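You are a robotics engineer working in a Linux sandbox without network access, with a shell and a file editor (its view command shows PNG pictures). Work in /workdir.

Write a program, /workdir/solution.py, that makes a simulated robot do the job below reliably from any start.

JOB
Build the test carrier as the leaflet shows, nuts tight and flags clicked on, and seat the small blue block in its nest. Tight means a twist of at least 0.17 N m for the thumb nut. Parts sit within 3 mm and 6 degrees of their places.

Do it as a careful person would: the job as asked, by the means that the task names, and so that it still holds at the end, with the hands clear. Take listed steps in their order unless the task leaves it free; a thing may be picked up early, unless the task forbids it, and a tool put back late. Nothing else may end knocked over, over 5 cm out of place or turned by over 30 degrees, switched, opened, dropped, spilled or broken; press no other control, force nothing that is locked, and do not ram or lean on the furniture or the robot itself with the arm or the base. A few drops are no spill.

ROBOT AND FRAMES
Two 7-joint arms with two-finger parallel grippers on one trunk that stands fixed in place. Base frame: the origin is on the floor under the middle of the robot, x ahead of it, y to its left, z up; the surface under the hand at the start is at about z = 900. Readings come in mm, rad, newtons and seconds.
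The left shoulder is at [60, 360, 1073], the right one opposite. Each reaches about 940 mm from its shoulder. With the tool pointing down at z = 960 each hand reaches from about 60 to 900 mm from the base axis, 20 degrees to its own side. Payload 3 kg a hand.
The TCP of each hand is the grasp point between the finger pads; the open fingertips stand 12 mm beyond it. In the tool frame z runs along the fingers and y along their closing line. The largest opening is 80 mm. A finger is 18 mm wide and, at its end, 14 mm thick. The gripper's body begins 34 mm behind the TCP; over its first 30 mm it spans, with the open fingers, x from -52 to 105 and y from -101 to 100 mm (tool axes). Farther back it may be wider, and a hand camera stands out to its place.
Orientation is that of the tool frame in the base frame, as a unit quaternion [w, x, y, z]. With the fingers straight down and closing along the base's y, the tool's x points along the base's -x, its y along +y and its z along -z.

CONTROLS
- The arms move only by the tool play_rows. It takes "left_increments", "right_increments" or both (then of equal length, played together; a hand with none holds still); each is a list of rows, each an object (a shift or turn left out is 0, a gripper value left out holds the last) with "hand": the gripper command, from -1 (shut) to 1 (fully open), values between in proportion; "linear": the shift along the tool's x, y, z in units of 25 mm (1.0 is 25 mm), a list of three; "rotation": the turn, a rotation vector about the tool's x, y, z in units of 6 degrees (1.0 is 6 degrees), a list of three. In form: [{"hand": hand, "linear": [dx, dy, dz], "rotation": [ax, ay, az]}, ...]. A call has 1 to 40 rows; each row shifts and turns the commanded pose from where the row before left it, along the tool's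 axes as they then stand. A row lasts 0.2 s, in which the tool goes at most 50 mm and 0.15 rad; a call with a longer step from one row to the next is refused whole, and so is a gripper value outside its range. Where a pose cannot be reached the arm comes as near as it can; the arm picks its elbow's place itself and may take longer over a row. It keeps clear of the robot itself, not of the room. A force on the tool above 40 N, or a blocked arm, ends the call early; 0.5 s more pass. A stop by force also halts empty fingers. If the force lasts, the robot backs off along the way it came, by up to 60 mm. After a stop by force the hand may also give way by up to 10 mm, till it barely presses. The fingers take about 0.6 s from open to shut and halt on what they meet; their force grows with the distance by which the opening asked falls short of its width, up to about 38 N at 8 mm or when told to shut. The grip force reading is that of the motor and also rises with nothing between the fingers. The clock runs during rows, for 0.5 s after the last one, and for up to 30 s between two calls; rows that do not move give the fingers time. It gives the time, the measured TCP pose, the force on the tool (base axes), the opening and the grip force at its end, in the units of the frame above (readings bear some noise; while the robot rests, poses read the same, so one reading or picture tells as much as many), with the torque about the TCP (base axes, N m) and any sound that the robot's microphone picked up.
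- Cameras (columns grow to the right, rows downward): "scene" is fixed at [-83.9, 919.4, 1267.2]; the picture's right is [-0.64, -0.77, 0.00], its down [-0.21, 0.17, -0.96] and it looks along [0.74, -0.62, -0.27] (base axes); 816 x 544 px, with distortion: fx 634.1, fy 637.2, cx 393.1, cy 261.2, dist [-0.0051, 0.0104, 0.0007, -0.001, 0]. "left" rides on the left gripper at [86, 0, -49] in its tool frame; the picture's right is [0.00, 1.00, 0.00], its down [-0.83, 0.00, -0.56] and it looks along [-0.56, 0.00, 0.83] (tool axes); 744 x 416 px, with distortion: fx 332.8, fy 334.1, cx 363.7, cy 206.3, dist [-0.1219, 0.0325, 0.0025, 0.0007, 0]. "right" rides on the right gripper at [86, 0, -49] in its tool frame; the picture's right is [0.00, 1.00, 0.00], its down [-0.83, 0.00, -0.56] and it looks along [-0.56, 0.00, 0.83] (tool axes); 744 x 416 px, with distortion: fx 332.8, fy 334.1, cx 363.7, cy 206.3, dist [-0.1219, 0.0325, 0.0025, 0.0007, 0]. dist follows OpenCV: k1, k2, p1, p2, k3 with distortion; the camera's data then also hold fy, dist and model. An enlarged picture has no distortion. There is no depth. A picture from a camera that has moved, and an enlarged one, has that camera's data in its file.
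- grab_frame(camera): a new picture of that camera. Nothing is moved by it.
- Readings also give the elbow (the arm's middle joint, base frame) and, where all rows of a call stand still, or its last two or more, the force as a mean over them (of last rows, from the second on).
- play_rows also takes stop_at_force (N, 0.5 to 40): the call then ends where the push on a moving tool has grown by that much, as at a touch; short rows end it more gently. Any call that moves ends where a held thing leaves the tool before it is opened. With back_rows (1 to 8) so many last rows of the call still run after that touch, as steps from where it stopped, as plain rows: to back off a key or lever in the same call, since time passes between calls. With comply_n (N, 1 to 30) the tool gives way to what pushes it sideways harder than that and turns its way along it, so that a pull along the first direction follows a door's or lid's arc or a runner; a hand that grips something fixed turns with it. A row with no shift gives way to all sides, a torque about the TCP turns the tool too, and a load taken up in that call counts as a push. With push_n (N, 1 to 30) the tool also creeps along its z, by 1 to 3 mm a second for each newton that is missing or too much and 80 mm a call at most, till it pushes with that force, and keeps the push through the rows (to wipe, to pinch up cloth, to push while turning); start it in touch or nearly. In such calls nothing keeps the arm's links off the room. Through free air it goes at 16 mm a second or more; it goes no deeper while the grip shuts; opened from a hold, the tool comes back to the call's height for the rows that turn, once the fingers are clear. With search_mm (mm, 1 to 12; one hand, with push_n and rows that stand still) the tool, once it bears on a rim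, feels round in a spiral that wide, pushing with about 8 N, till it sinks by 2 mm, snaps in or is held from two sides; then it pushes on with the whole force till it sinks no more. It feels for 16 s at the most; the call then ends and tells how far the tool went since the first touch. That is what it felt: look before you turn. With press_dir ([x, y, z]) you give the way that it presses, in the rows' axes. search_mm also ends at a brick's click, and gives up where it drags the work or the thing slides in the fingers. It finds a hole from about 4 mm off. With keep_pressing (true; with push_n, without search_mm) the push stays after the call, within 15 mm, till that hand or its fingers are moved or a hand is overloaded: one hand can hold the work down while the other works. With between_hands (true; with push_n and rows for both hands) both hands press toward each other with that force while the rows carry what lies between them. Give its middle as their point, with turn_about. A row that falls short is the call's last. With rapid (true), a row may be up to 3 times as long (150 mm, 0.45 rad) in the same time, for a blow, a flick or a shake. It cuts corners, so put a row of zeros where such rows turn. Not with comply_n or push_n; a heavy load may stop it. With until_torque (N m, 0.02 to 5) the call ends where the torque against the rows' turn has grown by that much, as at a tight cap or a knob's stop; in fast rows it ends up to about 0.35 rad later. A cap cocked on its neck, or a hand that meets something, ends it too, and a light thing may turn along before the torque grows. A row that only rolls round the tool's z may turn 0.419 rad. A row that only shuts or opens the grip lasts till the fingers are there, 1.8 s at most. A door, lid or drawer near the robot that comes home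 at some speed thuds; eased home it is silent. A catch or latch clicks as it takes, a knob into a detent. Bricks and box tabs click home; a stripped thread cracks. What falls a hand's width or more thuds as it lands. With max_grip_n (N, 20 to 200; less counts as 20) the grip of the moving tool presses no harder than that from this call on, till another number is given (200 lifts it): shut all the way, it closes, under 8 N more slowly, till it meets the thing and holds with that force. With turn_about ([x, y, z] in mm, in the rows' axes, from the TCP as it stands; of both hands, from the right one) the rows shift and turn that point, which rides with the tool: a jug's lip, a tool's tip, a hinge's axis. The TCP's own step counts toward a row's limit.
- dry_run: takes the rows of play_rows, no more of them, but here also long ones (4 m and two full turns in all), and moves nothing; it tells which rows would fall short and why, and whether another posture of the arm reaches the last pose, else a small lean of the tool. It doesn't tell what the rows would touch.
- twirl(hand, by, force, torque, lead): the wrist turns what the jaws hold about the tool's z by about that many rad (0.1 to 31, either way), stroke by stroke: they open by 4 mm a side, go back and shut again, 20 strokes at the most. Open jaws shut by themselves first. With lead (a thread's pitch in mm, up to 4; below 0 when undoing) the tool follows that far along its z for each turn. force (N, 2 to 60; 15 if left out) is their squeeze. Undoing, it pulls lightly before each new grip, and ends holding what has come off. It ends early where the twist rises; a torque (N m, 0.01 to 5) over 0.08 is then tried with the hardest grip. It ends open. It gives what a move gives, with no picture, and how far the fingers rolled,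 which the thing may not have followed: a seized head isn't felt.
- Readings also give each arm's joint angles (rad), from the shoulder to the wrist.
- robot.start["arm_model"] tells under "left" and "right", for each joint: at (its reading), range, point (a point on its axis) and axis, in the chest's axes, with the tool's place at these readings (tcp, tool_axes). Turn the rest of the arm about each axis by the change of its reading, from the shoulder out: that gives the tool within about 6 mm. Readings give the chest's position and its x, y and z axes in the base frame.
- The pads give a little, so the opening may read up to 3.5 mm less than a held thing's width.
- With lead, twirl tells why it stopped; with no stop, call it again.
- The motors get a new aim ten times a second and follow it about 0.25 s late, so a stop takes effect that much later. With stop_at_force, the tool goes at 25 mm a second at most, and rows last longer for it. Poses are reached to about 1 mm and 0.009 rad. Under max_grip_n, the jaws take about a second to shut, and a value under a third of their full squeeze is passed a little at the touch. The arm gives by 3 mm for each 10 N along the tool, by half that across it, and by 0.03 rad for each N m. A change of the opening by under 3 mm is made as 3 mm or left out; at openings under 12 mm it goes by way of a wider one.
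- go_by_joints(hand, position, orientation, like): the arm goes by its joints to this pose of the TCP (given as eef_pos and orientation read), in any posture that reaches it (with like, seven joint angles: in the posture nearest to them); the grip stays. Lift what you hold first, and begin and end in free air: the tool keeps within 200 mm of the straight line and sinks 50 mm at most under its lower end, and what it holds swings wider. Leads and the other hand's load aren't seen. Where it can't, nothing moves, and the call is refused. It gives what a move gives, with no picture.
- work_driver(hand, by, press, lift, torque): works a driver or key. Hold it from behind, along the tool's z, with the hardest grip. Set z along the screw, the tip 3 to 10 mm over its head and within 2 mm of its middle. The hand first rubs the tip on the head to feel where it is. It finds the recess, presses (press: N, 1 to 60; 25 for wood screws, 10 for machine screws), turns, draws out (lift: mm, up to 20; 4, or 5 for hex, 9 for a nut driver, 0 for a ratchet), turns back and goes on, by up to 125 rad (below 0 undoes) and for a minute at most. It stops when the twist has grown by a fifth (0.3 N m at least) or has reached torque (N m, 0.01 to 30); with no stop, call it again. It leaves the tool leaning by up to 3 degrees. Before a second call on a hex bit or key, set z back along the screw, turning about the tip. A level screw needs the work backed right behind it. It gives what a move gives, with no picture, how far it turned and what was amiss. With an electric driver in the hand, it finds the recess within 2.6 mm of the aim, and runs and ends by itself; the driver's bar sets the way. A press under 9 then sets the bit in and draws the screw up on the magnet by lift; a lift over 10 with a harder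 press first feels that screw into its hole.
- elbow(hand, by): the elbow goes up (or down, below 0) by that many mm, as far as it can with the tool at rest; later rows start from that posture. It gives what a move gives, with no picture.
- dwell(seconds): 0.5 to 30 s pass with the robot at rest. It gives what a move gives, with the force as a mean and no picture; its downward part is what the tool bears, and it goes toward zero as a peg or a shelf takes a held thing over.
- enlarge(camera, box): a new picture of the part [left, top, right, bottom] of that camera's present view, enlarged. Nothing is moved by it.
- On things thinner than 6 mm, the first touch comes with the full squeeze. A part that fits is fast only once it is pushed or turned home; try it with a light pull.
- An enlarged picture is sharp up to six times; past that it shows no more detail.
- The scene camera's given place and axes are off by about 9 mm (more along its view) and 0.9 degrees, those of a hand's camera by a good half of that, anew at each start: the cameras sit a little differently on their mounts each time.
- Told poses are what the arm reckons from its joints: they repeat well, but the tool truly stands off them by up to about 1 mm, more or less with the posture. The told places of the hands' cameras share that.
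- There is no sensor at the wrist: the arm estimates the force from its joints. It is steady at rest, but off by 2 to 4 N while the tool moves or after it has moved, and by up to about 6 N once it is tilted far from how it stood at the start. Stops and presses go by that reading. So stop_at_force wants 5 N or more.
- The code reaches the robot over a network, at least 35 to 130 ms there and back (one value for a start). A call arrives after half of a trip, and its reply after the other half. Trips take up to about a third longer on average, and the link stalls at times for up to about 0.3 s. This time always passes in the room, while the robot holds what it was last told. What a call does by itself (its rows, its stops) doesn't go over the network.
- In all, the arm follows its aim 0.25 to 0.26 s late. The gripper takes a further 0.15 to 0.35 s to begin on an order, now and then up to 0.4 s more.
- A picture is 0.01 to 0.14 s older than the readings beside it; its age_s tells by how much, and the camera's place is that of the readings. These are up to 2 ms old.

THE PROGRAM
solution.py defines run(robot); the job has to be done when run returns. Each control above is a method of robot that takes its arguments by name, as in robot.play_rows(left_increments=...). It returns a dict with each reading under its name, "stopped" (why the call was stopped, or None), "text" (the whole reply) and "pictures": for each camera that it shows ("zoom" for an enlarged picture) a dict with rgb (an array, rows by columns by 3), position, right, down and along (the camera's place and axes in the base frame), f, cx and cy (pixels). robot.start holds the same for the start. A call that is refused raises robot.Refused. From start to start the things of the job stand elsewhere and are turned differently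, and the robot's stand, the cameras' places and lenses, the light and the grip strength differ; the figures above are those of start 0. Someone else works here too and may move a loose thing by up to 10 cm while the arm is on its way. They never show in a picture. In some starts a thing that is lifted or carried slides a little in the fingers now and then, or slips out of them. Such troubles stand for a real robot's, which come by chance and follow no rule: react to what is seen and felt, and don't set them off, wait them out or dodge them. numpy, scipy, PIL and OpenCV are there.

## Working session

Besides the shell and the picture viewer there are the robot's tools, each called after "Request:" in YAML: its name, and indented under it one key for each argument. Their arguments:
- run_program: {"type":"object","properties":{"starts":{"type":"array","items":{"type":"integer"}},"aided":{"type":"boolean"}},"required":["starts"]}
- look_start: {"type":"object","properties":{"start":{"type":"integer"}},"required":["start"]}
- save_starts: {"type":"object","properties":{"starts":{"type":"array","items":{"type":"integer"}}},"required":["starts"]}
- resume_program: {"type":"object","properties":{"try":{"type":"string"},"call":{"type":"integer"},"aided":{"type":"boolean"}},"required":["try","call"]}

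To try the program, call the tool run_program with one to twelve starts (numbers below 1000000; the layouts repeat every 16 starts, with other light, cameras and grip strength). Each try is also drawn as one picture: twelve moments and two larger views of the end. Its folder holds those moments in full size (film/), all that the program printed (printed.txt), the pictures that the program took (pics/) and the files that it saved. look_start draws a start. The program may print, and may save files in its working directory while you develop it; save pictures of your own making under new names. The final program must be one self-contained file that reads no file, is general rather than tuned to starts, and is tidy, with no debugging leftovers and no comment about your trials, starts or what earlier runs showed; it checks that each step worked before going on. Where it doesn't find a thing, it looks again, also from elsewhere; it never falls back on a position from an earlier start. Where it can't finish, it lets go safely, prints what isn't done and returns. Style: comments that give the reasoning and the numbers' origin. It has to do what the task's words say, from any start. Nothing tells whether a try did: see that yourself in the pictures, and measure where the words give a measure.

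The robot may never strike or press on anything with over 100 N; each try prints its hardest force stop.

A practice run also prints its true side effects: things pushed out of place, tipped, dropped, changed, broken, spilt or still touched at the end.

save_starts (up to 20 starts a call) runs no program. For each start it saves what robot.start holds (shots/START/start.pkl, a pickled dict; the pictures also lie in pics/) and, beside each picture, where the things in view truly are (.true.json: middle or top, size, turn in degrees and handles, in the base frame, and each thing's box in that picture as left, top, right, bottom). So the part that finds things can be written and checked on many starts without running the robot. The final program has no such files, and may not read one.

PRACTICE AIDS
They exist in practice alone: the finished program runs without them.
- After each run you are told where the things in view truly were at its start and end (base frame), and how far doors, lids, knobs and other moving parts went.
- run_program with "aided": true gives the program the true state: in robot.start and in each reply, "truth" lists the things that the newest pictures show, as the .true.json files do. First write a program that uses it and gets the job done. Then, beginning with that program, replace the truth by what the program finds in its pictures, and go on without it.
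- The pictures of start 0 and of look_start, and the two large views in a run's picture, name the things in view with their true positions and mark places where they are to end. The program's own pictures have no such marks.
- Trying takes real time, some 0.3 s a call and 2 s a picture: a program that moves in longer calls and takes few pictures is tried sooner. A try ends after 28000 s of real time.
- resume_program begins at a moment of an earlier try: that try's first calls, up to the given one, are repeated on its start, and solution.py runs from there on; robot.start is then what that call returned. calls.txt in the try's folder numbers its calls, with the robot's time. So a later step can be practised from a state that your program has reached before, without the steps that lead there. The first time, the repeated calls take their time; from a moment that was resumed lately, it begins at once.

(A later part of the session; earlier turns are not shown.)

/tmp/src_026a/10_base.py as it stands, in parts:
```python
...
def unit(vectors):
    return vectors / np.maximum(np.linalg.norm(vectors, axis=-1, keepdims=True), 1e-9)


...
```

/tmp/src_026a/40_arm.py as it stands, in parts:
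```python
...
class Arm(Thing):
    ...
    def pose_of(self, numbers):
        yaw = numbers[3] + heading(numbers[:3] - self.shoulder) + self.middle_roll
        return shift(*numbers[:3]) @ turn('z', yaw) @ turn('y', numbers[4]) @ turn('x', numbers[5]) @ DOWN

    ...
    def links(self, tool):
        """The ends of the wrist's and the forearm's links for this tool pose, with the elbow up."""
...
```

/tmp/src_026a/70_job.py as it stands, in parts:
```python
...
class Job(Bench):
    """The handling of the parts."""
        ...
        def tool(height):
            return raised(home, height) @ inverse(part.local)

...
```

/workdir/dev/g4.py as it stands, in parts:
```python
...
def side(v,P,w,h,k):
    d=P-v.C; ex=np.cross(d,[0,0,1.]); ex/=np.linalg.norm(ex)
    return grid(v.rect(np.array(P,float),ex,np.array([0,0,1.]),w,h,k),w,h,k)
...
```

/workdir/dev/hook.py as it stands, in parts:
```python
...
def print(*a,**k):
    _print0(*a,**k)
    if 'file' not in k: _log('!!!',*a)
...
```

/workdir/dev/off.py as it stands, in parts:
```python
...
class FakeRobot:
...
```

View /tmp/a.png

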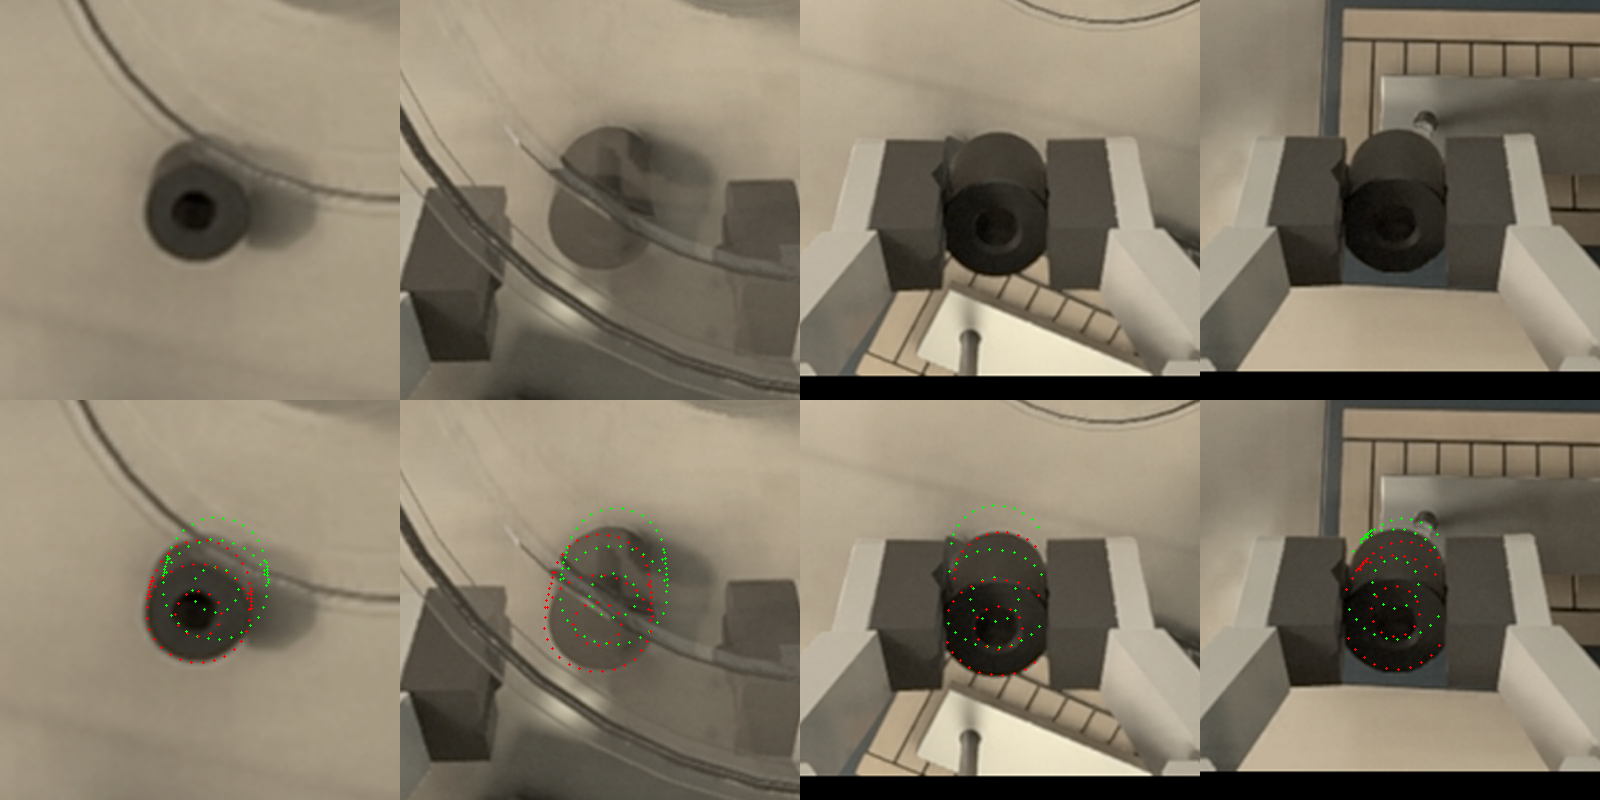

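```bash
cd /workdir; export OMP_NUM_THREADS=1 OPENBLAS_NUM_THREADS=1; cat > /tmp/w1.py <<'EOF'
exec(open('/workdir/dev/off.py').read())
import re
R=FakeRobot(0); job=Job(R); arms={a.side[0]:a for a in job.arms}
m=R.start['arm_model']['left']; print(np.array(m['range']).round(2).tolist()); print(np.array(m['point']).round(0).tolist()); print(np.array(m['axis']).round(2).tolist(), m['at'])
def bend(a,tool):
    (last,wrist),(_,elbow),_=a.links(tool); f=unit(wrist-elbow); ahead=unit(wrist-a.shoulder); side=unit(np.cross((0,0,1),ahead)); n=np.cross(side,f)
    return np.degrees(np.arcsin(tool[:3,2]@n))
a=arms['l']; print('start',bend(a,a.pose), np.degrees(np.pi-1.475))
rows=[]
for f in sorted(glob.glob('runs/02[3-6]*/log.txt')):
    w=[]
    for l in open(f):
        q=re.match(r'\s+#(\d+) t\d+ ([lr]) .*?\[([^\]]*)\] F .* sw (\d+)',l)
        if q:
            a=arms[q[2]]; num=np.array(q[3].split(),float); w.append((bend(a,a.pose_of(num)),int(q[4]),int(q[1]),q[2],num.round().tolist(),'reach' in l))
    w.sort(); rows+=w
    if w: print(f.split('/')[1],'%.0f'%w[0][0],w[0][1:],'| max sw',max(x[1] for x in w),'| reach',[x[2] for x in w if x[5]][:3])
b=np.array([r[0] for r in rows]); s=np.array([r[1] for r in rows])
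for lo in range(-20,90,10):
    k=(b>=lo)&(b<lo+10)
    if k.any(): print(lo,k.sum(),np.percentile(s[k],[50,90,100]))
EOF
python /tmp/w1.py
```

```text
[[-2.86, 2.86], [-1.73, 1.73], [-2.86, 2.86], [0.1, 3.04], [-2.86, 2.86], [-0.58, 3.12], [-3.65, 2.08]]
[[60.0, 360.0, 0.0], [60.0, 360.0, 0.0], [34.0, 362.0, 315.0], [116.0, 354.0, 322.0], [504.0, 316.0, 367.0], [504.0, 316.0, 367.0], [592.0, 308.0, 260.0]]
[[0.0, 0.0, -1.0], [0.07, 1.0, 0.0], [0.08, -0.01, -1.0], [0.1, 1.0, 0.0], [-0.99, 0.1, 0.09], [0.1, 1.0, -0.0], [-0.0, 0.0, 1.0]] [0.06842, -0.08186, 0.02758, 1.74777, 0.00244, 1.4755, 0.09547]
start 83.29299863068248 95.48872521820357
023_start24 37 (2, 204, 'l', [524.0, 230.0, 922.0, 0.0, -12.0, -0.0], False) | max sw 167 | reach []
023_start25 48 (25, 338, 'r', [432.0, 50.0, 980.0, 84.0, 13.0, -1.0], False) | max sw 87 | reach []
023_start26 37 (39, 61, 'l', [728.0, 181.0, 920.0, -90.0, 24.0, 0.0], False) | max sw 211 | reach []
023_start28 53 (18, 82, 'l', [463.0, -33.0, 917.0, 89.0, 0.0, -0.0], False) | max sw 125 | reach []
023_start48 23 (5, 364, 'l', [929.0, 108.0, 943.0, -85.0, 57.0, 9.0], False) | max sw 141 | reach []
023_start49 17 (18, 33, 'l', [552.0, 178.0, 920.0, -112.0, 24.0, 0.0], False) | max sw 220 | reach []
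023_start50 33 (59, 34, 'r', [473.0, 211.0, 920.0, 76.0, 36.0, 0.0], False) | max sw 123 | reach []
023_start51 18 (9, 33, 'l', [473.0, 138.0, 920.0, -105.0, 24.0, 0.0], False) | max sw 144 | reach []
023_start53 51 (9, 174, 'r', [476.0, -85.0, 926.0, -4.0, 0.0, -0.0], False) | max sw 99 | reach []
023_start67 22 (88, 253, 'r', [466.0, 143.0, 962.0, 86.0, 44.0, 5.0], False) | max sw 200 | reach []
023_start72 6 (112, 262, 'r', [593.0, -115.0, 922.0, 80.0, 55.0, -0.0], False) | max sw 239 | reach []
023_start73 15 (26, 78, 'r', [386.0, -87.0, 926.0, 71.0, 55.0, 0.0], False) | max sw 199 | reach []
025_start102 13 (18, 32, 'l', [521.0, 213.0, 923.0, -117.0, 31.0, -14.0], False) | max sw 90 | reach []
026_start70 7 (19, 32, 'l', [521.0, 213.0, 921.0, -115.0, 34.0, -11.0], False) | max sw 167 | reach []
026_start74 13 (103, 129, 'l', [549.0, -326.0, 915.0, -145.0, 46.0, 1.0], False) | max sw 108 | reach []
026_start75 32 (20, 36, 'l', [568.0, 12.0, 963.0, 35.0, -20.0, 4.0], False) | max sw 132 | reach []
026_start76 8 (6, 201, 'l', [713.0, -170.0, 923.0, -103.0, 55.0, -0.0], False) | max sw 172 | reach []
026_start77 48 (73, 331, 'r', [448.0, 208.0, 921.0, 65.0, 24.0, -0.0], False) | max sw 174 | reach []
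026_start78 45 (35, 158, 'l', [366.0, 130.0, 920.0, -38.0, 9.0, 2.0], False) | max sw 170 | reach []
026_start79 15 (39, 97, 'r', [614.0, -12.0, 949.0, 142.0, 33.0, -1.0], False) | max sw 153 | reach []
026_start82 -7 (168, 96, 'r', [638.0, -34.0, 922.0, 138.0, 48.0, -17.0], False) | max sw 168 | reach [99, 101, 103]
026_start84 27 (8, 45, 'l', [558.0, 301.0, 926.0, -109.0, 18.0, 0.0], False) | max sw 103 | reach []
026_start85 51 (7, 178, 'r', [476.0, -86.0, 925.0, -3.0, 0.0, -0.0], False) | max sw 104 | reach []
026_start86 4 (23, 32, 'l', [522.0, 214.0, 922.0, -116.0, 38.0, -14.0], False) | max sw 95 | reach []
026_start87 15 (37, 305, 'r', [537.0, -128.0, 926.0, 70.0, 55.0, -0.0], False) | max sw 91 | reach []
-10 3 [168. 168. 168.]
0 17 [ 19. 112. 113.]
10 56 [ 38.5 108.  110. ]
20 51 [ 16.  63. 108.]
30 97 [ 20.  106.2 173. ]
40 243 [ 16.  56. 200.]
50 993 [ 17.   50.8 239. ]
60 2628 [ 21.   61.3 176. ]
70 2029 [ 29.  81. 220.]
80 404 [ 21.   81.4 226. ]
```

```bash
cd /workdir; ls; wc -l src/*; cat src/10_base.py src/20_shapes.py
```

```text
__pycache__
build.sh
dev
lay.py
pics
runs
shots
solution.py
src
start0
  148 src/10_base.py
  250 src/20_shapes.py
  317 src/30_vision.py
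  234 src/40_arm.py
  314 src/50_plan.py
  266 src/60_bench.py
  411 src/70_job.py
 1940 total
"""Builds the leaflet's test carrier on the belt jig and seats the blue block in its nest.

Every thing on the counter is known by its shape alone. The hand cameras survey the counter,
and the shapes are found and fitted in their pictures. For each part the program then plans a
grasp that keeps the hand clear, looks again from close by, lifts the part, measures how it sits
in the fingers and where it has to go, lowers it by feel and checks the result in a new picture.

Lengths are in mm and angles in degrees, unless noted. A pose is a 4 x 4 matrix.
"""
import contextlib
import functools
import itertools
from typing import NamedTuple

import cv2
import numpy as np
from scipy.ndimage import binary_erosion, gaussian_filter1d, maximum_filter
from scipy.spatial import KDTree
from scipy.spatial.transform import Rotation

COUNTER = 900.0   # height of the work surface


class Trouble(Exception):
    """A step has not worked; the text says what was seen or felt."""


class Slip(Trouble):
    """A part has left the fingers."""


class Gone(Trouble):
    """A thing has been looked for everywhere in vain."""


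# ------------------------------------------------------------------------------------ geometry

def shift(x=0.0, y=0.0, z=0.0):
    pose = np.eye(4)
    pose[:3, 3] = x, y, z
    return pose


def turn(axis, angle):
    i, j = {'x': (1, 2), 'y': (2, 0), 'z': (0, 1)}[axis]
    pose = np.eye(4)
    pose[i, i] = pose[j, j] = np.cos(np.radians(angle))
    pose[j, i] = np.sin(np.radians(angle))
    pose[i, j] = -pose[j, i]
    return pose


def twist(step):
    """The pose of a small shift (first three entries) and rotation vector (last three, rad)."""
    pose = shift(*step[:3])
    pose[:3, :3] = Rotation.from_rotvec(step[3:]).as_matrix()
    return pose


def inverse(pose):
    back = np.eye(4)
    back[:3, :3] = pose[:3, :3].T
    back[:3, 3] = -pose[:3, 3] @ pose[:3, :3]
    return back


def apply(pose, points):
    return np.asarray(points, float) @ pose[:3, :3].T + pose[:3, 3]


def unit(vectors):
    return vectors / np.maximum(np.linalg.norm(vectors, axis=-1, keepdims=True), 1e-9)


def heading(vector):
    return np.degrees(np.arctan2(vector[1], vector[0]))


def wrap(angle, period=360):
    return (angle + period / 2) % period - period / 2


def raised(pose, height):
    return shift(z=height) @ pose


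def apart(a, b):
    """Distance between two poses as seen from above."""
    return np.linalg.norm(a[:2, 3] - b[:2, 3])


class Solid:
    """A box or a cylinder (about its z), given by the pose of its middle and its half sizes."""

    def __init__(self, pose, half, is_round=False):
        self.pose, self.half, self.is_round = pose, np.array(half, float), is_round
        self.back = inverse(pose)
        reach = np.abs(pose[:3, :3]) @ self.half[:, None]
        self.bounds = pose[:3, 3:] - reach, pose[:3, 3:] + reach

    def distance(self, points):
        """Distance of each point from the surface, negative inside."""
        local = np.abs(apply(self.back, points))
        if self.is_round:
            local = np.stack([np.hypot(local[:, 0], local[:, 1]), local[:, 2]], 1) - self.half[1:]
        else:
            local = local - self.half
        return np.linalg.norm(np.maximum(local, 0), axis=1) + np.minimum(local.max(1), 0)

    def lowest(self, pose):
        """Height of the lowest corner when the solid's owner is at this pose."""
        row = (pose @ self.pose)[2]
        return row[3] - np.abs(row[:3]) @ self.half

    def hides(self, points, eye, grow):
        """Which points the solid, grown by so much all round, hides from the eye."""
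        start, half = apply(self.back, points), self.half + grow
        ray = apply(self.back, eye) - start + 1e-9
        low, high = (-half - start) / ray, (half - start) / ray
        enter, leave = np.minimum(low, high).max(1), np.maximum(low, high).min(1)
        if self.is_round:
            square = (ray[:, :2] ** 2).sum(1)
            middle = -(ray[:, :2] * start[:, :2]).sum(1) / square
            chord = middle ** 2 - ((start[:, :2] ** 2).sum(1) - half[0] ** 2) / square
            chord = np.sqrt(np.maximum(chord, 0))
            enter, leave = np.maximum(enter, middle - chord), np.minimum(leave, middle + chord)
        return np.maximum(enter, 0) < np.minimum(leave, 1)

    def surface(self, step):
        """Points all over the surface, about a step apart."""
        ticks = [np.linspace(-h, h, int(np.ceil(2 * h / step)) + 1) for h in self.half]
        grid = np.stack(np.meshgrid(*ticks), -1).reshape(-1, 3)
        grid = grid[(np.abs(grid) >= self.half - 1e-6).any(1)]
        if self.is_round:
            grid[:, :2] = unit(grid[:, :2]) * np.abs(grid[:, :2]).max(1, keepdims=True)
        return apply(self.pose, grid)


def box(x, y, z, frame=np.eye(4)):
    """A box between the given pairs of limits."""
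    limits = np.array([x, y, z], float)
    return Solid(frame @ shift(*limits.mean(1)), np.ptp(limits, axis=1) / 2)


def cylinder(radius, z, x=0.0, y=0.0):
    return Solid(shift(x, y, np.mean(z)), (radius, radius, np.ptp(z) / 2), True)


# -------------------------------------------------------------------------------------- shapes
# Sizes were measured in close-up pictures of the parts. A shape's origin is the middle of its
# underside. An edge is a table with a row for each point: place, direction and kind.

STEP, DARK_LINE, FAR_SIDE = range(3)   # FAR_SIDE: a rounded rim, sharp only against what is behind
SIDES = (1, -1)


def line(start, end, count, kind=STEP):
    start, end = np.array(start, float), np.array(end, float)
    along = (np.arange(count)[:, None] + 0.5) / count
    return np.c_[start + along * (end - start), np.tile(unit(end - start), (count, 1)),
                 np.full(count, kind)]


def circle(radius, z, count, x=0.0, y=0.0, kind=STEP):
    angle = 2 * np.pi * (np.arange(count) + 0.5) / count
    cos, sin, one = np.cos(angle), np.sin(angle), np.ones(count)
    return np.c_[x + radius * cos, y + radius * sin, z * one, -sin, cos, 0 * one, kind * one]


def rectangle(half_x, half_y, z, step, x=0.0):
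    corners = [(x + sx * half_x, sy * half_y, z) for sx, sy in ((1, 1), (-1, 1), (-1, -1), (1, -1))]
    return np.vstack([line(a, b, max(3, round(np.linalg.norm(np.subtract(a, b)) / step)))
                      for a, b in zip(corners, corners[1:] + corners[:1])])


class Shape:
    """solids: what takes up room and hides things. edges: what shows in a picture.
    columns: upright cylinders (radius, z, x, y), whose outline depends on the eye.
    period: the turn about z that brings the shape back onto itself, 0 for a round one.
    tilts: how it can come to rest after a fall, but for ways that look like standing upright."""

    def __init__(self, name, solids, edges, columns=(), period=0, paint=None, tilts=(), clear=False, step=3):
        self.name, self.solids, self.edges, self.columns = name, solids, np.vstack(edges), columns
        self.period, self.paint, self.tilts, self.clear = period, paint, tilts, clear
        self.points = np.vstack([s.surface(step) for s in solids])
        self.radius = np.linalg.norm(self.points[:, :2], axis=1).max()
        self.height = self.points[:, 2].max()

    def stances(self, levels):
        """The poses in which the shape can rest at these heights, with its middle over the origin."""
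        poses = [turn('y', tilt) @ shift(z=-self.height / 2) for tilt in (0, *self.tilts)]
        return [raised(pose, level - min(solid.lowest(pose) for solid in self.solids))
                for level in levels for pose in poses]

    def hides(self, points, eye, grow):
        hidden = np.zeros(len(points), bool)
        for solid in () if self.clear else self.solids:
            hidden |= solid.hides(points, eye, grow)
        return hidden

    def seen_from(self, eye):
        """The edge points that an eye at this place (in the shape's frame) can see."""
        edges = [self.edges]
        for radius, z, x, y in self.columns:
            towards = eye[:2] - (x, y)
            spread = np.arccos(min(1.0, radius / np.linalg.norm(towards)))
            for angle in np.arctan2(towards[1], towards[0]) + np.array([spread, -spread]):
                foot = x + radius * np.cos(angle), y + radius * np.sin(angle)
                edges.append(line((*foot, z[0]), (*foot, z[1]), 7))
        edges = np.vstack(edges)
        facing = ((eye - edges[:, :3])[:, :2] * np.c_[edges[:, 4], -edges[:, 3]]).sum(1) > 0
        edges = edges[~(facing & (edges[:, 6] == FAR_SIDE))]
        # Edge points lie in the middle of their chamfers, a little inside the solids.
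        ray = unit(eye - edges[:, :3])
        return edges[~self.hides(edges[:, :3] + 1.5 * ray, eye, -0.6)]


class RoundedCube(Shape):
    """A cube with rounded edges, of which only the outline shows sharply."""

    def __init__(self, name, size, rounding, paint):
        half = size / 2
        super().__init__(name, [box((-half, half), (-half, half), (0, size))], [np.zeros((0, 7))], (), 90, paint)
        self.rounding, self.core = rounding, half - rounding

    def seen_from(self, eye):
        edges = []
        for axis, a, b, side in itertools.product(range(3), SIDES, SIDES, SIDES):
            along, outward = np.roll([(1, 0, 0), (0, a, b)], axis, 1)
            middle = self.core * outward + (0, 0, self.height / 2)
            towards = (eye - middle) * (1 - along)
            sine = self.rounding / max(np.linalg.norm(towards), self.rounding)
            normal = sine * unit(towards) + side * np.sqrt(1 - sine ** 2) * np.cross(along, unit(towards))
            if (normal * outward >= 0).all():   # the line of sight grazes this edge's quarter round
                edges.append(line(*[middle + self.rounding * normal + s * self.core * along for s in SIDES], 12))
        return np.vstack(edges)


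STUD = 40.0        # the jig's studs and the puck's holes and pins lie this far off the middle
BELT = 23.0        # height of the pattern on the jig's belt
DECK = 24.0        # height of the belt's top, on which the carrier is built
STUD_TOP = 71.0
REST = 13.0        # bracket and washers wait on rests of this height

JIG = Shape(
    'jig',
    [box((-75, 75), (-50, 50), (0, DECK))] + [cylinder(3, (DECK, STUD_TOP), s * STUD) for s in SIDES],
    # The belt is a tan field of 13 slats between two side strips, with dark gaps.
    [line((x, -20, BELT), (x, 20, BELT), 5, DARK_LINE) for x in (np.arange(12) - 5.5) * 136 / 13]
    + [line((-62, s * 24.68, BELT), (62, s * 24.68, BELT), 14, DARK_LINE) for s in SIDES]
    + [rectangle(67.5, 34.36, BELT, 6)],
    period=180)

REST_BAR = Shape(   # a plate with two crossbars
    'bracket rest',
    [box((-50, 50), (-10, 10), (0, 3))] + [box((s * 23.3, s * 28.7), (-10, 10), (3, REST)) for s in SIDES],
    [rectangle(50, 10, 3, 6)] + [rectangle(2.7, 10, REST, 4, s * 26) for s in SIDES], period=180)

RAIL = Shape(   # a plate with a ridge
    'washer rail', [box((-42.5, 42.5), (-8, 8), (0, 3)), box((-42.5, 42.5), (-2.7, 2.7), (3, REST))],
    [rectangle(42.5, 8, 3, 6), rectangle(42.5, 2.7, REST, 6)], period=180)

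ON_RAIL = 27.0   # the washers wait this far from its middle, and are found together with it
LOADED_RAIL = Shape(
    'rail with the washers', RAIL.solids,
    [rectangle(42.5, 8, 3, 6)]
    + [circle(radius, REST + 2.8, count, s * ON_RAIL) for s in SIDES for radius, count in ((8.8, 24), (3.7, 10))],
    period=180)

BRACKET = Shape(
    'bracket', [box((-54, 54), (-14, 14), (0, 5))],
    [rectangle(53.8, 13.8, 4.8, 4)] + [circle(3.6, 5, 12, s * STUD) for s in SIDES]
    + [line((s * 53.8, -13, 0.2), (s * 53.8, 13, 0.2), 6) for s in SIDES], period=180)

SPACER = Shape(
    'spacer', [cylinder(9, (0, 16))],
    [circle(8.7, 15.7, 28), circle(8.7, 0.3, 28), circle(3.9, 15.7, 12)], [(9, (1, 15), 0, 0)],
    paint='black', tilts=(90,))

PUCK = Shape(
    'puck',
    [cylinder(50, (0, 8))] + [cylinder(3, (8, 20), 0, s * STUD) for s in SIDES]
    + [box((-27.3, 27.3), (24, 27.3), (8, 24), turn('z', a)) for a in (0, 90, 180, 270)],
    [circle(49.8, 7.8, 56), rectangle(27.3, 27.3, 24, 4), rectangle(24.8, 24.8, 24, 4)]
    + [circle(3.6, 8, 12, s * STUD) for s in SIDES],
    [(3, (9, 19), 0, s * STUD) for s in SIDES], period=180)

WASHER = Shape(
    'washer', [cylinder(9, (0, 3))], [circle(8.8, 2.8, 32), circle(8.8, 0.2, 32), circle(3.7, 2.8, 16)],
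    tilts=(45,))   # leaning on its rail

NUT = Shape(
    'thumb nut', [cylinder(7.5, (0, 14)), cylinder(12.3, (14, 27))],
    [circle(12, 26.8, 36), circle(12, 14.3, 36), circle(7.2, 0.3, 20), circle(3.8, 26.8, 12)],
    [(12.3, (15, 26), 0, 0), (7.5, (1, 13), 0, 0)], paint='brass', tilts=(71, 90, 180))   # 71: on head and neck

FLAG = Shape(
    'flag', [cylinder(7.5, (0, 24.4)), cylinder(6.6, (24.4, 25.6))],
    [circle(6.7, 25.2, 28, kind=FAR_SIDE), circle(7.3, 0.2, 28), circle(3.3, 0, 16)], [(7.5, (1, 23), 0, 0)],
    paint='orange', tilts=(90, 180))

BLOCK = RoundedCube('block', 44.5, 3, 'blue')

# The bar's things that stand higher than the hand's body does when it grasps a part.
CUP = Shape('cup', [cylinder(radius, (z, z + 25)) for radius, z in ((31, 0), (35.5, 25), (41, 50))],
            [circle(40.5, 75, 60)], clear=True, step=4)
MEASURE = Shape('spirit measure', [cylinder(22, (0, 88))], [circle(21.5, 88, 40)])


def leaflet():
    """A board of 420 x 300 that leans back at 62 degrees on a flat foot and a prop, printed with a grid."""
    face = shift(y=-94) @ turn('x', 62)
    marks = [line((-200, v, 0), (200, v, 0), 40, DARK_LINE) for v in (8.5, 97.2, 185.5)]
    marks += [line((u, 100, 0), (u, 272, 0), 14, DARK_LINE) for u in (-201, -100.5, 0, 100.5, 201)]
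    marks += [line((s * 210, 10, 0), (s * 210, 295, 0), 30) for s in SIDES]
    marks = np.vstack(marks)
    marks[:, :3], marks[:, 3:6] = apply(face, marks[:, :3]), marks[:, 3:6] @ face[:3, :3].T
    solids = [box((-210, 210), (0, 300), (-4, 0), face), box((-128, 128), (0, 90), (0, 150))]
    foot = [line((s * 210, -94, 2), (s * 210, 96, 2), 40) for s in SIDES]
    return Shape('leaflet', solids, [marks] + foot, step=6)


LEAFLET = leaflet()
# The bar's bottles stand in a row 370 mm behind the leaflet. The hands keep in front of them.
BOTTLES = Shape('bottles', [box((360, 440), (-400, 200), (0, 320))], [np.zeros((0, 7))], clear=True, step=20)
FINGERTIP = 12.0   # beyond the TCP


@functools.cache
def fingers(opening):
    """The fingers in the tool frame: a pad 18 wide and 14 thick, on a shank that flares outward."""
    solids, edges = [], []
    for s in SIDES:
        face = s * opening / 2
        solids += [box((-8.7, 8.7), (face, face + s * 14), (-5, FINGERTIP)),
                   box((-10.5, 10.5), (face + s * 8, face + s * 21), (-15, -5)),
                   box((-10.5, 10.5), (face + s * 12, face + s * 27), (-34, -15))]
        # Three borders of the black pad: its rounded tip, its far corner and its seam with the shank.
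        # They run so that the pad is on their left as the camera sees them.
        for start, end in (((7.83, 1.5, 11 - s / 10), (7.83, 8, 11 - s / 10)), ((-8.5, 7, -4.94), (-8.5, 1, -4.94)),
                           ((8.45, 9.4, 9), (8.45, 9.4, -4))):
            edges.append(line(*[(x, face + s * y, z) for x, y, z in (start, end)[::s]], 12))
    return Shape('fingers', solids, edges)


class Thing:
    """A shape at a place: in the base frame, or in the frame of the thing that it sits on."""

    def __init__(self, shape, pose, on=None):
        self.shape, self.local, self.on = shape, pose, on

    @property
    def pose(self):
        return self.local if self.on is None else self.on.pose @ self.local

    def put(self, pose, on=None):
        self.local, self.on = pose if on is None else inverse(on.pose) @ pose, on

    def carriers(self):
        """The thing itself and all that it moves with."""
        return [self] + (self.on.carriers() if self.on else [])

    def points(self):
        return apply(self.pose, self.shape.points)

    def middle(self):
        return apply(self.pose, (0, 0, self.shape.height / 2))

    def is_upright(self):
        return self.pose[2, 2] > 0.97   # within 14 degrees

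    def is_lying(self):
        return abs(self.pose[2, 2]) < 0.5

    def depths(self, other):
        """How deep each point of the thing's surface lies in another thing."""
        if apart(self.pose, other.pose) > self.shape.radius + other.shape.radius + self.shape.height:
            return np.array([-np.inf])
        points = apply(inverse(other.pose), self.points())
        return -np.min([solid.distance(points) for solid in other.shape.solids], 0)

    def overlaps(self, other):
        """Whether a good part of the thing would be inside the other one, or is that one again."""
        if self.shape is other.shape and np.linalg.norm((self.middle() - other.middle())[:2]) < 8:
            return True
        return np.mean(self.depths(other) > 1.5) > 0.05

    def can_rest(self, things):
        """Whether the thing could stay as it is among these things: it sticks in none of them and
        it stands on one or on the counter. A washer can only stay tilted against its rail."""
        lowest = self.points()[:, 2].min()
        if lowest < COUNTER - 2.5 or any(map(self.overlaps, things)):
            return False
        is_on_counter = lowest < COUNTER + 2.5
        if self.shape is WASHER and not self.is_upright():
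            return is_on_counter and any(self.depths(thing).max() > -2.5 for thing in things if thing.shape is RAIL)
        lowered = Thing(self.shape, raised(self.pose, -2.5))
        return is_on_counter or any(lowered.depths(thing).max() > 0 for thing in things)
```

```bash
cd /workdir; cat src/30_vision.py
```

```text
# -------------------------------------------------------------------------------------- seeing

CAMERA_SLANT = 34   # a hand's camera looks this far off the fingers' direction


def nominal_mount():
    """A hand camera's pose in the tool frame as the robot's description gives it."""
    mount = shift(86, 0, -49)
    mount[:3, :3] = unit(np.array([[0, 1, 0], [-0.83, 0, -0.56], [-0.56, 0, 0.83]])).T
    return mount


class View:
    """An undistorted picture from a hand camera, with the tool's pose when it was taken."""

    def __init__(self, picture, tool, camera, opening):
        self.tool, self.camera = tool, camera
        self.fingers = Thing(fingers(round(opening, 1)), tool)
        self.lens = np.array([[picture['f'], 0, picture['cx']], [0, picture['f'], picture['cy']], [0, 0, 1]])
        self.image = cv2.GaussianBlur(picture['rgb'].astype(np.float32), (0, 0), 0.8) + 12   # never black

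    @property
    def pose(self):
        return self.tool @ self.camera.local

    def project(self, points):
        """Pixels and depths of points of the base frame."""
        local = apply(inverse(self.pose), points) @ self.lens.T
        return local[:, :2] / np.maximum(local[:, 2:], 1e-3), local[:, 2]

    def rays(self, pixels):
        return np.c_[pixels, np.ones(len(pixels))] @ np.linalg.inv(self.lens).T @ self.pose[:3, :3].T

    def hidden(self, points, things, grow):
        hidden = np.zeros(len(points), bool)
        for thing in things:
            back = inverse(thing.pose)
            hidden |= thing.shape.hides(apply(back, points), apply(back, self.pose[:3, 3]), grow)
        return hidden

    def visible_edges(self, thing, others):
        """Places, directions and kinds of those edge points of a thing that this picture shows."""
        pose = thing.pose
        edges = thing.shape.seen_from(apply(inverse(pose), self.pose[:3, 3]))
        points, along = apply(pose, edges[:, :3]), edges[:, 3:6] @ pose[:3, :3].T
        pixels, depth = self.project(points)
        shown = (depth > 20) & (pixels > 4).all(1) & (pixels < np.array(self.image.shape[1::-1]) - 5).all(1)
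        shown &= np.linalg.norm(np.cross(unit(points - self.pose[:3, 3]), along), axis=1) > 0.15   # not end-on
        lifted = points + 2 * unit(self.pose[:3, 3] - points)   # clear of what the thing stands on
        shown &= ~self.hidden(lifted, [t for t in (self.fingers, *others) if t is not thing], 0.7)
        return points[shown], along[shown], edges[shown, 6]

    def sample(self, pixels):
        pixels = pixels.astype(np.float32)
        return cv2.remap(self.image, pixels[..., 0], pixels[..., 1], cv2.INTER_LINEAR,
                         borderMode=cv2.BORDER_REPLICATE)

    def trace(self, points, along, kinds, reach):
        """Looks across each expected edge point, up to reach mm either way, for the real edge.
        Gives the normal of the plane through the eye and that edge, the size of a pixel there,
        and whether there is an edge at all."""
        pixels, depth = self.project(points)
        ahead = unit(self.project(points + 0.1 * along)[0] - pixels)
        across = np.c_[ahead[:, 1], -ahead[:, 0]]
        size = depth / self.lens[0, 0]
        span = max(2.5, reach / np.median(size))
        offsets = np.arange(-int(span) - 4, int(span) + 4.1, 0.5)
        spots = pixels[:, None] + across[:, None] * offsets[:, None]
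        profile = np.mean([self.sample(spots + k * ahead[:, None]) for k in range(-2, 3)], 0)
        profile /= profile.mean((1, 2), keepdims=True)   # contrast counts, not the light's strength
        step = np.linalg.norm(np.gradient(profile, 0.5, axis=1), axis=2) / np.sqrt(3)
        width = max(1.5, 0.8 / np.median(size))
        ridge = gaussian_filter1d(profile.mean(2), width, axis=1, order=2) * 2 * width
        response = np.where((kinds == DARK_LINE)[:, None], ridge, step)
        peaks = (response == maximum_filter(response, (1, 3))) & (np.abs(offsets) <= span)
        # The root lets a faint edge where it is expected win over a bold one farther off.
        best = (np.sqrt(np.maximum(response, 0)) * np.exp(-(offsets / span) ** 2) * peaks).argmax(1)
        best, rows = np.clip(best, 1, len(offsets) - 2), np.arange(len(points))
        before, peak, after = (response[rows, best + k] for k in (-1, 0, 1))
        found = offsets[best] + 0.25 * (before - after) / np.minimum(before - 2 * peak + after, -1e-9)
        is_edge = peaks[rows, best] & (peak > 0.012)   # about three times the pictures' grain
        return unit(np.cross(self.rays(pixels + found[:, None] * across), along)), size, is_edge


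def fit(sightings, freedom, reaches, others=()):
    """Moves things and cameras till the things' edges lie on those in the pictures.

    sightings: pairs of a view and a thing in it. freedom: for each thing or camera that may move,
    how far it may be off along and about its own x, y and z. reaches: how far edges are looked
    for, in one round after another. Gives the share of the edge points that match in the end."""
    loose = list(freedom)
    spread = np.concatenate([np.r_[freedom[t][:3], np.radians(freedom[t][3:])] for t in loose]) + 1e-6
    moved = np.zeros(len(spread))
    for reach in (*reaches, reaches[-1]):
        misses, slopes, sizes, expected = [], [], [], 0
        for view, thing in sightings:
            points, along, kinds = view.visible_edges(thing, others)
            if len(points) < 6:
                continue
            expected += len(points)
            normals, size, is_edge = view.trace(points, along, kinds, reach)
            points, normals = points[is_edge], normals[is_edge]
            slope = np.zeros((len(points), len(loose), 6))
            for mover, pose, sign in [(t, t.pose, 1) for t in thing.carriers()] + [(view.camera, view.pose, -1)]:
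                if mover in freedom:
                    own = normals @ pose[:3, :3]
                    slope[:, loose.index(mover)] = sign * np.c_[own, np.cross(apply(inverse(pose), points), own)]
            misses.append(((points - view.pose[:3, 3]) * normals).sum(1))
            slopes.append(slope.reshape(len(points), len(spread)))
            sizes.append(size[is_edge])
        if expected < 12:
            return 0.0
        miss, slope = np.concatenate(misses), np.vstack(slopes)
        noise = np.hypot(0.15, 0.35 * np.concatenate(sizes))   # the shape's own error and the picture's
        step = np.zeros(len(spread))
        for tolerance in (reach, reach / 2, reach / 4, reach / 8):
            weight = 1 / (1 + ((miss + slope @ step) / np.maximum(1.5 * noise, tolerance)) ** 2) ** 2
            weight /= 4 * noise ** 2   # neighbouring points err alike: about four count as one
            step = -np.linalg.solve((slope.T * weight) @ slope + np.diag(spread ** -2),
                                    (slope.T * weight) @ miss + moved / spread ** 2)
        moved += step
        for mover, change in zip(loose, step.reshape(-1, 6)):
            mover.local = mover.local @ twist(change)
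    return np.sum(np.abs(miss + slope @ step) < 2.5 * noise) / expected


def is_in_view(thing, views, others):
    """Whether the views would show enough of a thing to tell if it is there."""
    return sum(len(view.visible_edges(thing, others)[0]) for view in views) >= 20


def settle(thing, views, others, reach=4.0):
    """Slides a thing that rests on something level into the place where the views show it."""
    frame, height = Thing(None, shift(*thing.pose[:3, 3])), thing.pose[2, 3]
    thing.put(thing.pose, frame)
    freedom = {frame: (reach, reach, 0.5, 0, 0, 4)}   # the camera's height is a little uncertain too
    match = fit([(view, thing) for view in views], freedom, (reach, reach * 0.6, reach * 0.35), others)
    thing.put(raised(thing.pose, height - thing.pose[2, 3]))
    return match


def lean(thing, views, others, level_match):
    """Tilts a thing, if the views clearly show that it leans on something. Gives the match."""
    level, middle = thing.pose, shift(*thing.middle())
    results = [(level_match + 0.1, level_match, level)]
    for tilt in [np.eye(4)] + [turn(axis, 15 * s) for axis in 'xy' for s in SIDES]:
        frame = Thing(None, middle)
        thing.put(middle @ tilt @ inverse(middle) @ level, frame)
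        match = fit([(view, thing) for view in views], {frame: (3, 3, 3, 10, 10, 4)}, (4, 2.5, 1.5, 1), others)
        if thing.pose[:3, 2] @ level[:3, 2] < np.cos(np.radians(4)) and thing.can_rest(others):
            results.append((match, match, thing.pose))
    _, match, pose = max(results, key=lambda result: result[0])
    if not thing.shape.period and abs(pose[2, 2]) < 0.99:   # a round thing keeps its y level
        pose = pose @ turn('z', heading(-pose[2]))
    thing.put(pose)
    return match


def find_fingers(views):
    """Corrects a camera's place on its mount by where it sees the hand's own fingers."""
    view = views[0]
    brightest = cv2.GaussianBlur(np.max([v.image.mean(2) for v in views], 0), (0, 0), 1.5)
    edges = view.fingers.shape.edges
    mount = view.camera.local
    inward = 1.2 * unit(np.cross(edges[:, :3] - mount[:3, 3], edges[:, 3:6]))
    errors = np.stack(np.meshgrid(*[np.arange(-15, 15.1, 1.25)] * 3), -1).reshape(-1, 1, 3)   # 3 sigma of the mount
    shades = []
    for side in SIDES:
        local = (apply(inverse(mount), edges[:, :3] + side * inward) - errors) @ view.lens.T
        pixels = (local[..., :2] / local[..., 2:]).astype(np.float32)
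        shades.append(np.log(cv2.remap(brightest, pixels[..., 0], pixels[..., 1], cv2.INTER_LINEAR,
                                       borderMode=cv2.BORDER_REPLICATE)))
    view.camera.local = mount @ shift(*errors[np.clip(shades[1] - shades[0], -0.5, 0.5).mean(1).argmax(), 0])
    return fit([(v, v.fingers) for v in views], {view.camera: (3, 3, 3, 0.3, 0.3, 0.3)}, (2, 1, 0.6))


class Overhead:
    """Several views laid over one another as seen from straight above. For a chosen height, what
    lies at that height falls on the same spot in all of them, and everything else is smeared."""
    CELL = 2   # mm

    def __init__(self, views, x, y, others):
        self.views, self.others, self.layers = views, others, {}
        self.corner = np.array([x[0], y[0]])
        self.size = int((x[1] - x[0]) / self.CELL), int((y[1] - y[0]) / self.CELL)
        self.cells = np.stack(np.meshgrid(*map(np.arange, self.size)), -1) * self.CELL + self.corner
        self.sources = [self.source(view) for view in views]

    def source(self, view):
        """The picture's logarithm, balanced to the pale counter, and where it shows the counter."""
        height, width = view.image.shape[:2]
        pixels = np.stack(np.meshgrid(np.arange(2, width, 4), np.arange(2, height, 4)), -1)
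        rays, eye = view.rays(pixels.reshape(-1, 2)), view.pose[:3, 3]
        floor = eye + rays * (COUNTER + 10 - eye[2]) / np.minimum(rays[:, 2:], -1e-3)
        free = ~view.hidden(floor, [view.fingers], 3) & ~view.hidden(floor, self.others, 1)
        free = cv2.resize(free.reshape(pixels.shape[:2]).astype(np.float32), (width, height))
        image = np.log(view.image)
        flat = image[::4, ::4].reshape(-1, 3)
        return image - np.median(flat[flat.sum(1) > np.median(flat.sum(1))], 0), free

    def layer(self, z):
        """At height z: the edges (their doubled direction as a complex number, so that light on
        dark counts like dark on light), the mean colour, and how many views show each cell."""
        if z not in self.layers:
            edges, colour, count = 0, 0, 0
            fine = (self.size[0] * self.CELL, self.size[1] * self.CELL)
            first = self.corner - (self.CELL - 1) / 2
            for view, (image, free) in zip(self.views, self.sources):
                plane = view.lens @ (inverse(view.pose) @ shift(*first, z))[:3, [0, 1, 3]]
                flags = cv2.INTER_LINEAR | cv2.WARP_INVERSE_MAP
                flat = cv2.warpPerspective(image, plane, fine, flags=flags, borderMode=cv2.BORDER_REPLICATE)
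                shown = self.coarse(cv2.warpPerspective(free, plane, fine, flags=flags)) > 0.99
                dx, dy = (cv2.Sobel(flat, -1, *order, scale=1 / 8) for order in ((1, 0), (0, 1)))
                xx, yy, xy = (self.coarse(product).mean(2) for product in (dx * dx, dy * dy, dx * dy))
                # A step of 1.5 % per mm counts half: less is grain or a soft shadow.
                edges = edges + shown * (yy - xx - 2j * xy) / (xx + yy + 0.015 ** 2)
                colour = colour + shown[..., None] * self.coarse(flat)
                count = count + shown
            self.layers[z] = edges / np.maximum(count, 1), colour / np.maximum(count, 1)[..., None], count
        return self.layers[z]

    def coarse(self, image):
        return cv2.resize(image, self.size, interpolation=cv2.INTER_AREA)

    def gather(self, image, points, weights):
        """For each cell, the weighted sum of the image at these offsets from it."""
        reach = int(np.abs(points).max() / self.CELL) + 2
        kernel = np.zeros((2 * reach + 1,) * 2, np.float32)
        column, row = (points / self.CELL + reach).T
        for up, right in itertools.product((0, 1), repeat=2):
            share = np.abs(1 - up - row % 1) * np.abs(1 - right - column % 1)
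            np.add.at(kernel, (row.astype(int) + up, column.astype(int) + right), weights * share)
        return cv2.filter2D(image.astype(np.float32), -1, kernel, borderType=cv2.BORDER_CONSTANT)

    def edge_score(self, shape, stance):
        """How well the shape's edges, as seen from above, match at each cell: up to 1."""
        edges = shape.seen_from(apply(inverse(stance), (0.1, 0.1, 1e5)))
        points, along = apply(stance, edges[:, :3]), edges[:, 3:6] @ stance[:3, :3].T
        flat = np.abs(along[:, 2]) < 0.6
        points, doubled = points[flat], np.exp(2j * np.radians(heading(along[flat].T)))
        heights, score = self.CELL * np.round(points[:, 2] / self.CELL), 0
        for z in np.unique(heights):
            field, here = self.layer(z)[0], heights == z
            score = score + self.gather(field.real, points[here, :2], doubled[here].real)
            score = score + self.gather(field.imag, points[here, :2], doubled[here].imag)
        return score / len(points)

    def paint_score(self, shape, stance):
        """How much more of the shape's colour there is in its place than round about: up to 1."""
        points = apply(stance, shape.points)
        red, green, blue = np.moveaxis(self.layer(self.CELL * np.round(points[:, 2].mean() / self.CELL))[1], -1, 0)
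        paint = np.clip(PAINTS[shape.paint](red - green, green - blue, (red + green + blue) / 3), 0, 1)
        inner = points[:, :2] * 0.7
        outer = points[:, :2] + unit(points[:, :2]) * (8 + shape.height / 2)
        outer = outer[shape.solids[0].distance(apply(inverse(stance), np.c_[outer, points[:, 2]])) > 6]
        return self.gather(paint, inner, 1 / len(inner)) - self.gather(paint, outer, 1 / len(outer))

    def candidates(self, shape, stance, yaws=None):
        """Poses of a shape that stands like stance, the likeliest first, each with its score."""
        if yaws is None:   # steps that move the shape's far points by less than two cells
            period = shape.period or (360 if abs(stance[2, 2]) < 0.99 else 1)
            yaws = np.arange(0, period, min(15, 200 / shape.radius))
        best, best_yaw = np.full(self.size[::-1], -9.0), np.zeros(self.size[::-1])
        for yaw in yaws:
            turned = turn('z', yaw) @ stance
            score = self.edge_score(shape, turned)
            if shape.paint:
                score = (score + self.paint_score(shape, turned)) / 2
            best_yaw[score > best] = yaw
            best = np.maximum(best, score)
        rows, columns = np.nonzero((best == maximum_filter(best, 9)) & (best > 0.25))
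        order = np.argsort(-best[rows, columns])
        for cell in zip(rows[order], columns[order]):
            yield shift(*self.cells[cell]) @ turn('z', best_yaw[cell]) @ stance, best[cell]

    def bare_counter(self, things):
        """Places on the bare counter, 20 mm apart, and points all along its bounds: its edge, the drip
        trays and all else that is not plain and pale. Among these things there is only counter."""
        edges, colour, count = self.layer(COUNTER)
        bare = np.uint8((np.abs(colour).max(2) < 0.3) & (np.abs(edges) < 0.35) & (count > 0))
        places = np.int32([(thing.pose[:2, 3] - self.corner) / self.CELL for thing in things])
        cv2.fillConvexPoly(bare, cv2.convexHull(places), 1)
        inner = binary_erosion(bare)
        return self.cells[::10, ::10][inner[::10, ::10]], self.cells[bare > inner]

    def find(self, shape, count, known, stances=None, may_lean=False, yaws=None, least=1.15):
        """Up to count things of this shape besides the known ones. Each is judged by its score
        and the share of its edges that match; real parts get 1.3 to 1.8 in all."""
        def is_possible(guess):
            return guess[0].can_rest(known) if may_lean else not any(map(guess[0].overlaps, known))

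        def ranked(entries):
            return sorted(entries, key=lambda entry: -entry[0] - entry[1])

        found, things = [], []
        for stance in stances or [shift(z=COUNTER)]:
            guesses = ((Thing(shape, pose), score) for pose, score in self.candidates(shape, stance, yaws))
            for thing, score in itertools.islice(filter(is_possible, guesses), count + 2):
                found.append((score, settle(thing, self.views, known, max(4.0, shape.radius / 30)), thing))
        if may_lean:
            found = [(score, lean(thing, self.views, known, match), thing) for score, match, thing in ranked(found)[:6]]
        for score, match, thing in ranked(found):
            if score + match >= least and not any(map(thing.overlaps, things + known)):
                things.append(thing)
        return things[:count]


# How surely a colour is a part's, from the logarithms of red over green, green over blue and the
# brightness, all against the counter's. The limits lie midway between the parts' colours.
PAINTS = {
    'orange': lambda rg, gb, light: np.minimum((rg - 0.25) / 0.15, (gb - 0.2) / 0.2),
    'brass': lambda rg, gb, light: np.minimum((0.4 - rg) / 0.1, (gb - 0.2) / 0.25),
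    'blue': lambda rg, gb, light: (-rg - 0.35) / 0.25,
    'black': lambda rg, gb, light: np.minimum((-light - 0.4) / 0.4, (0.45 - np.hypot(rg, gb)) / 0.2),
}
```

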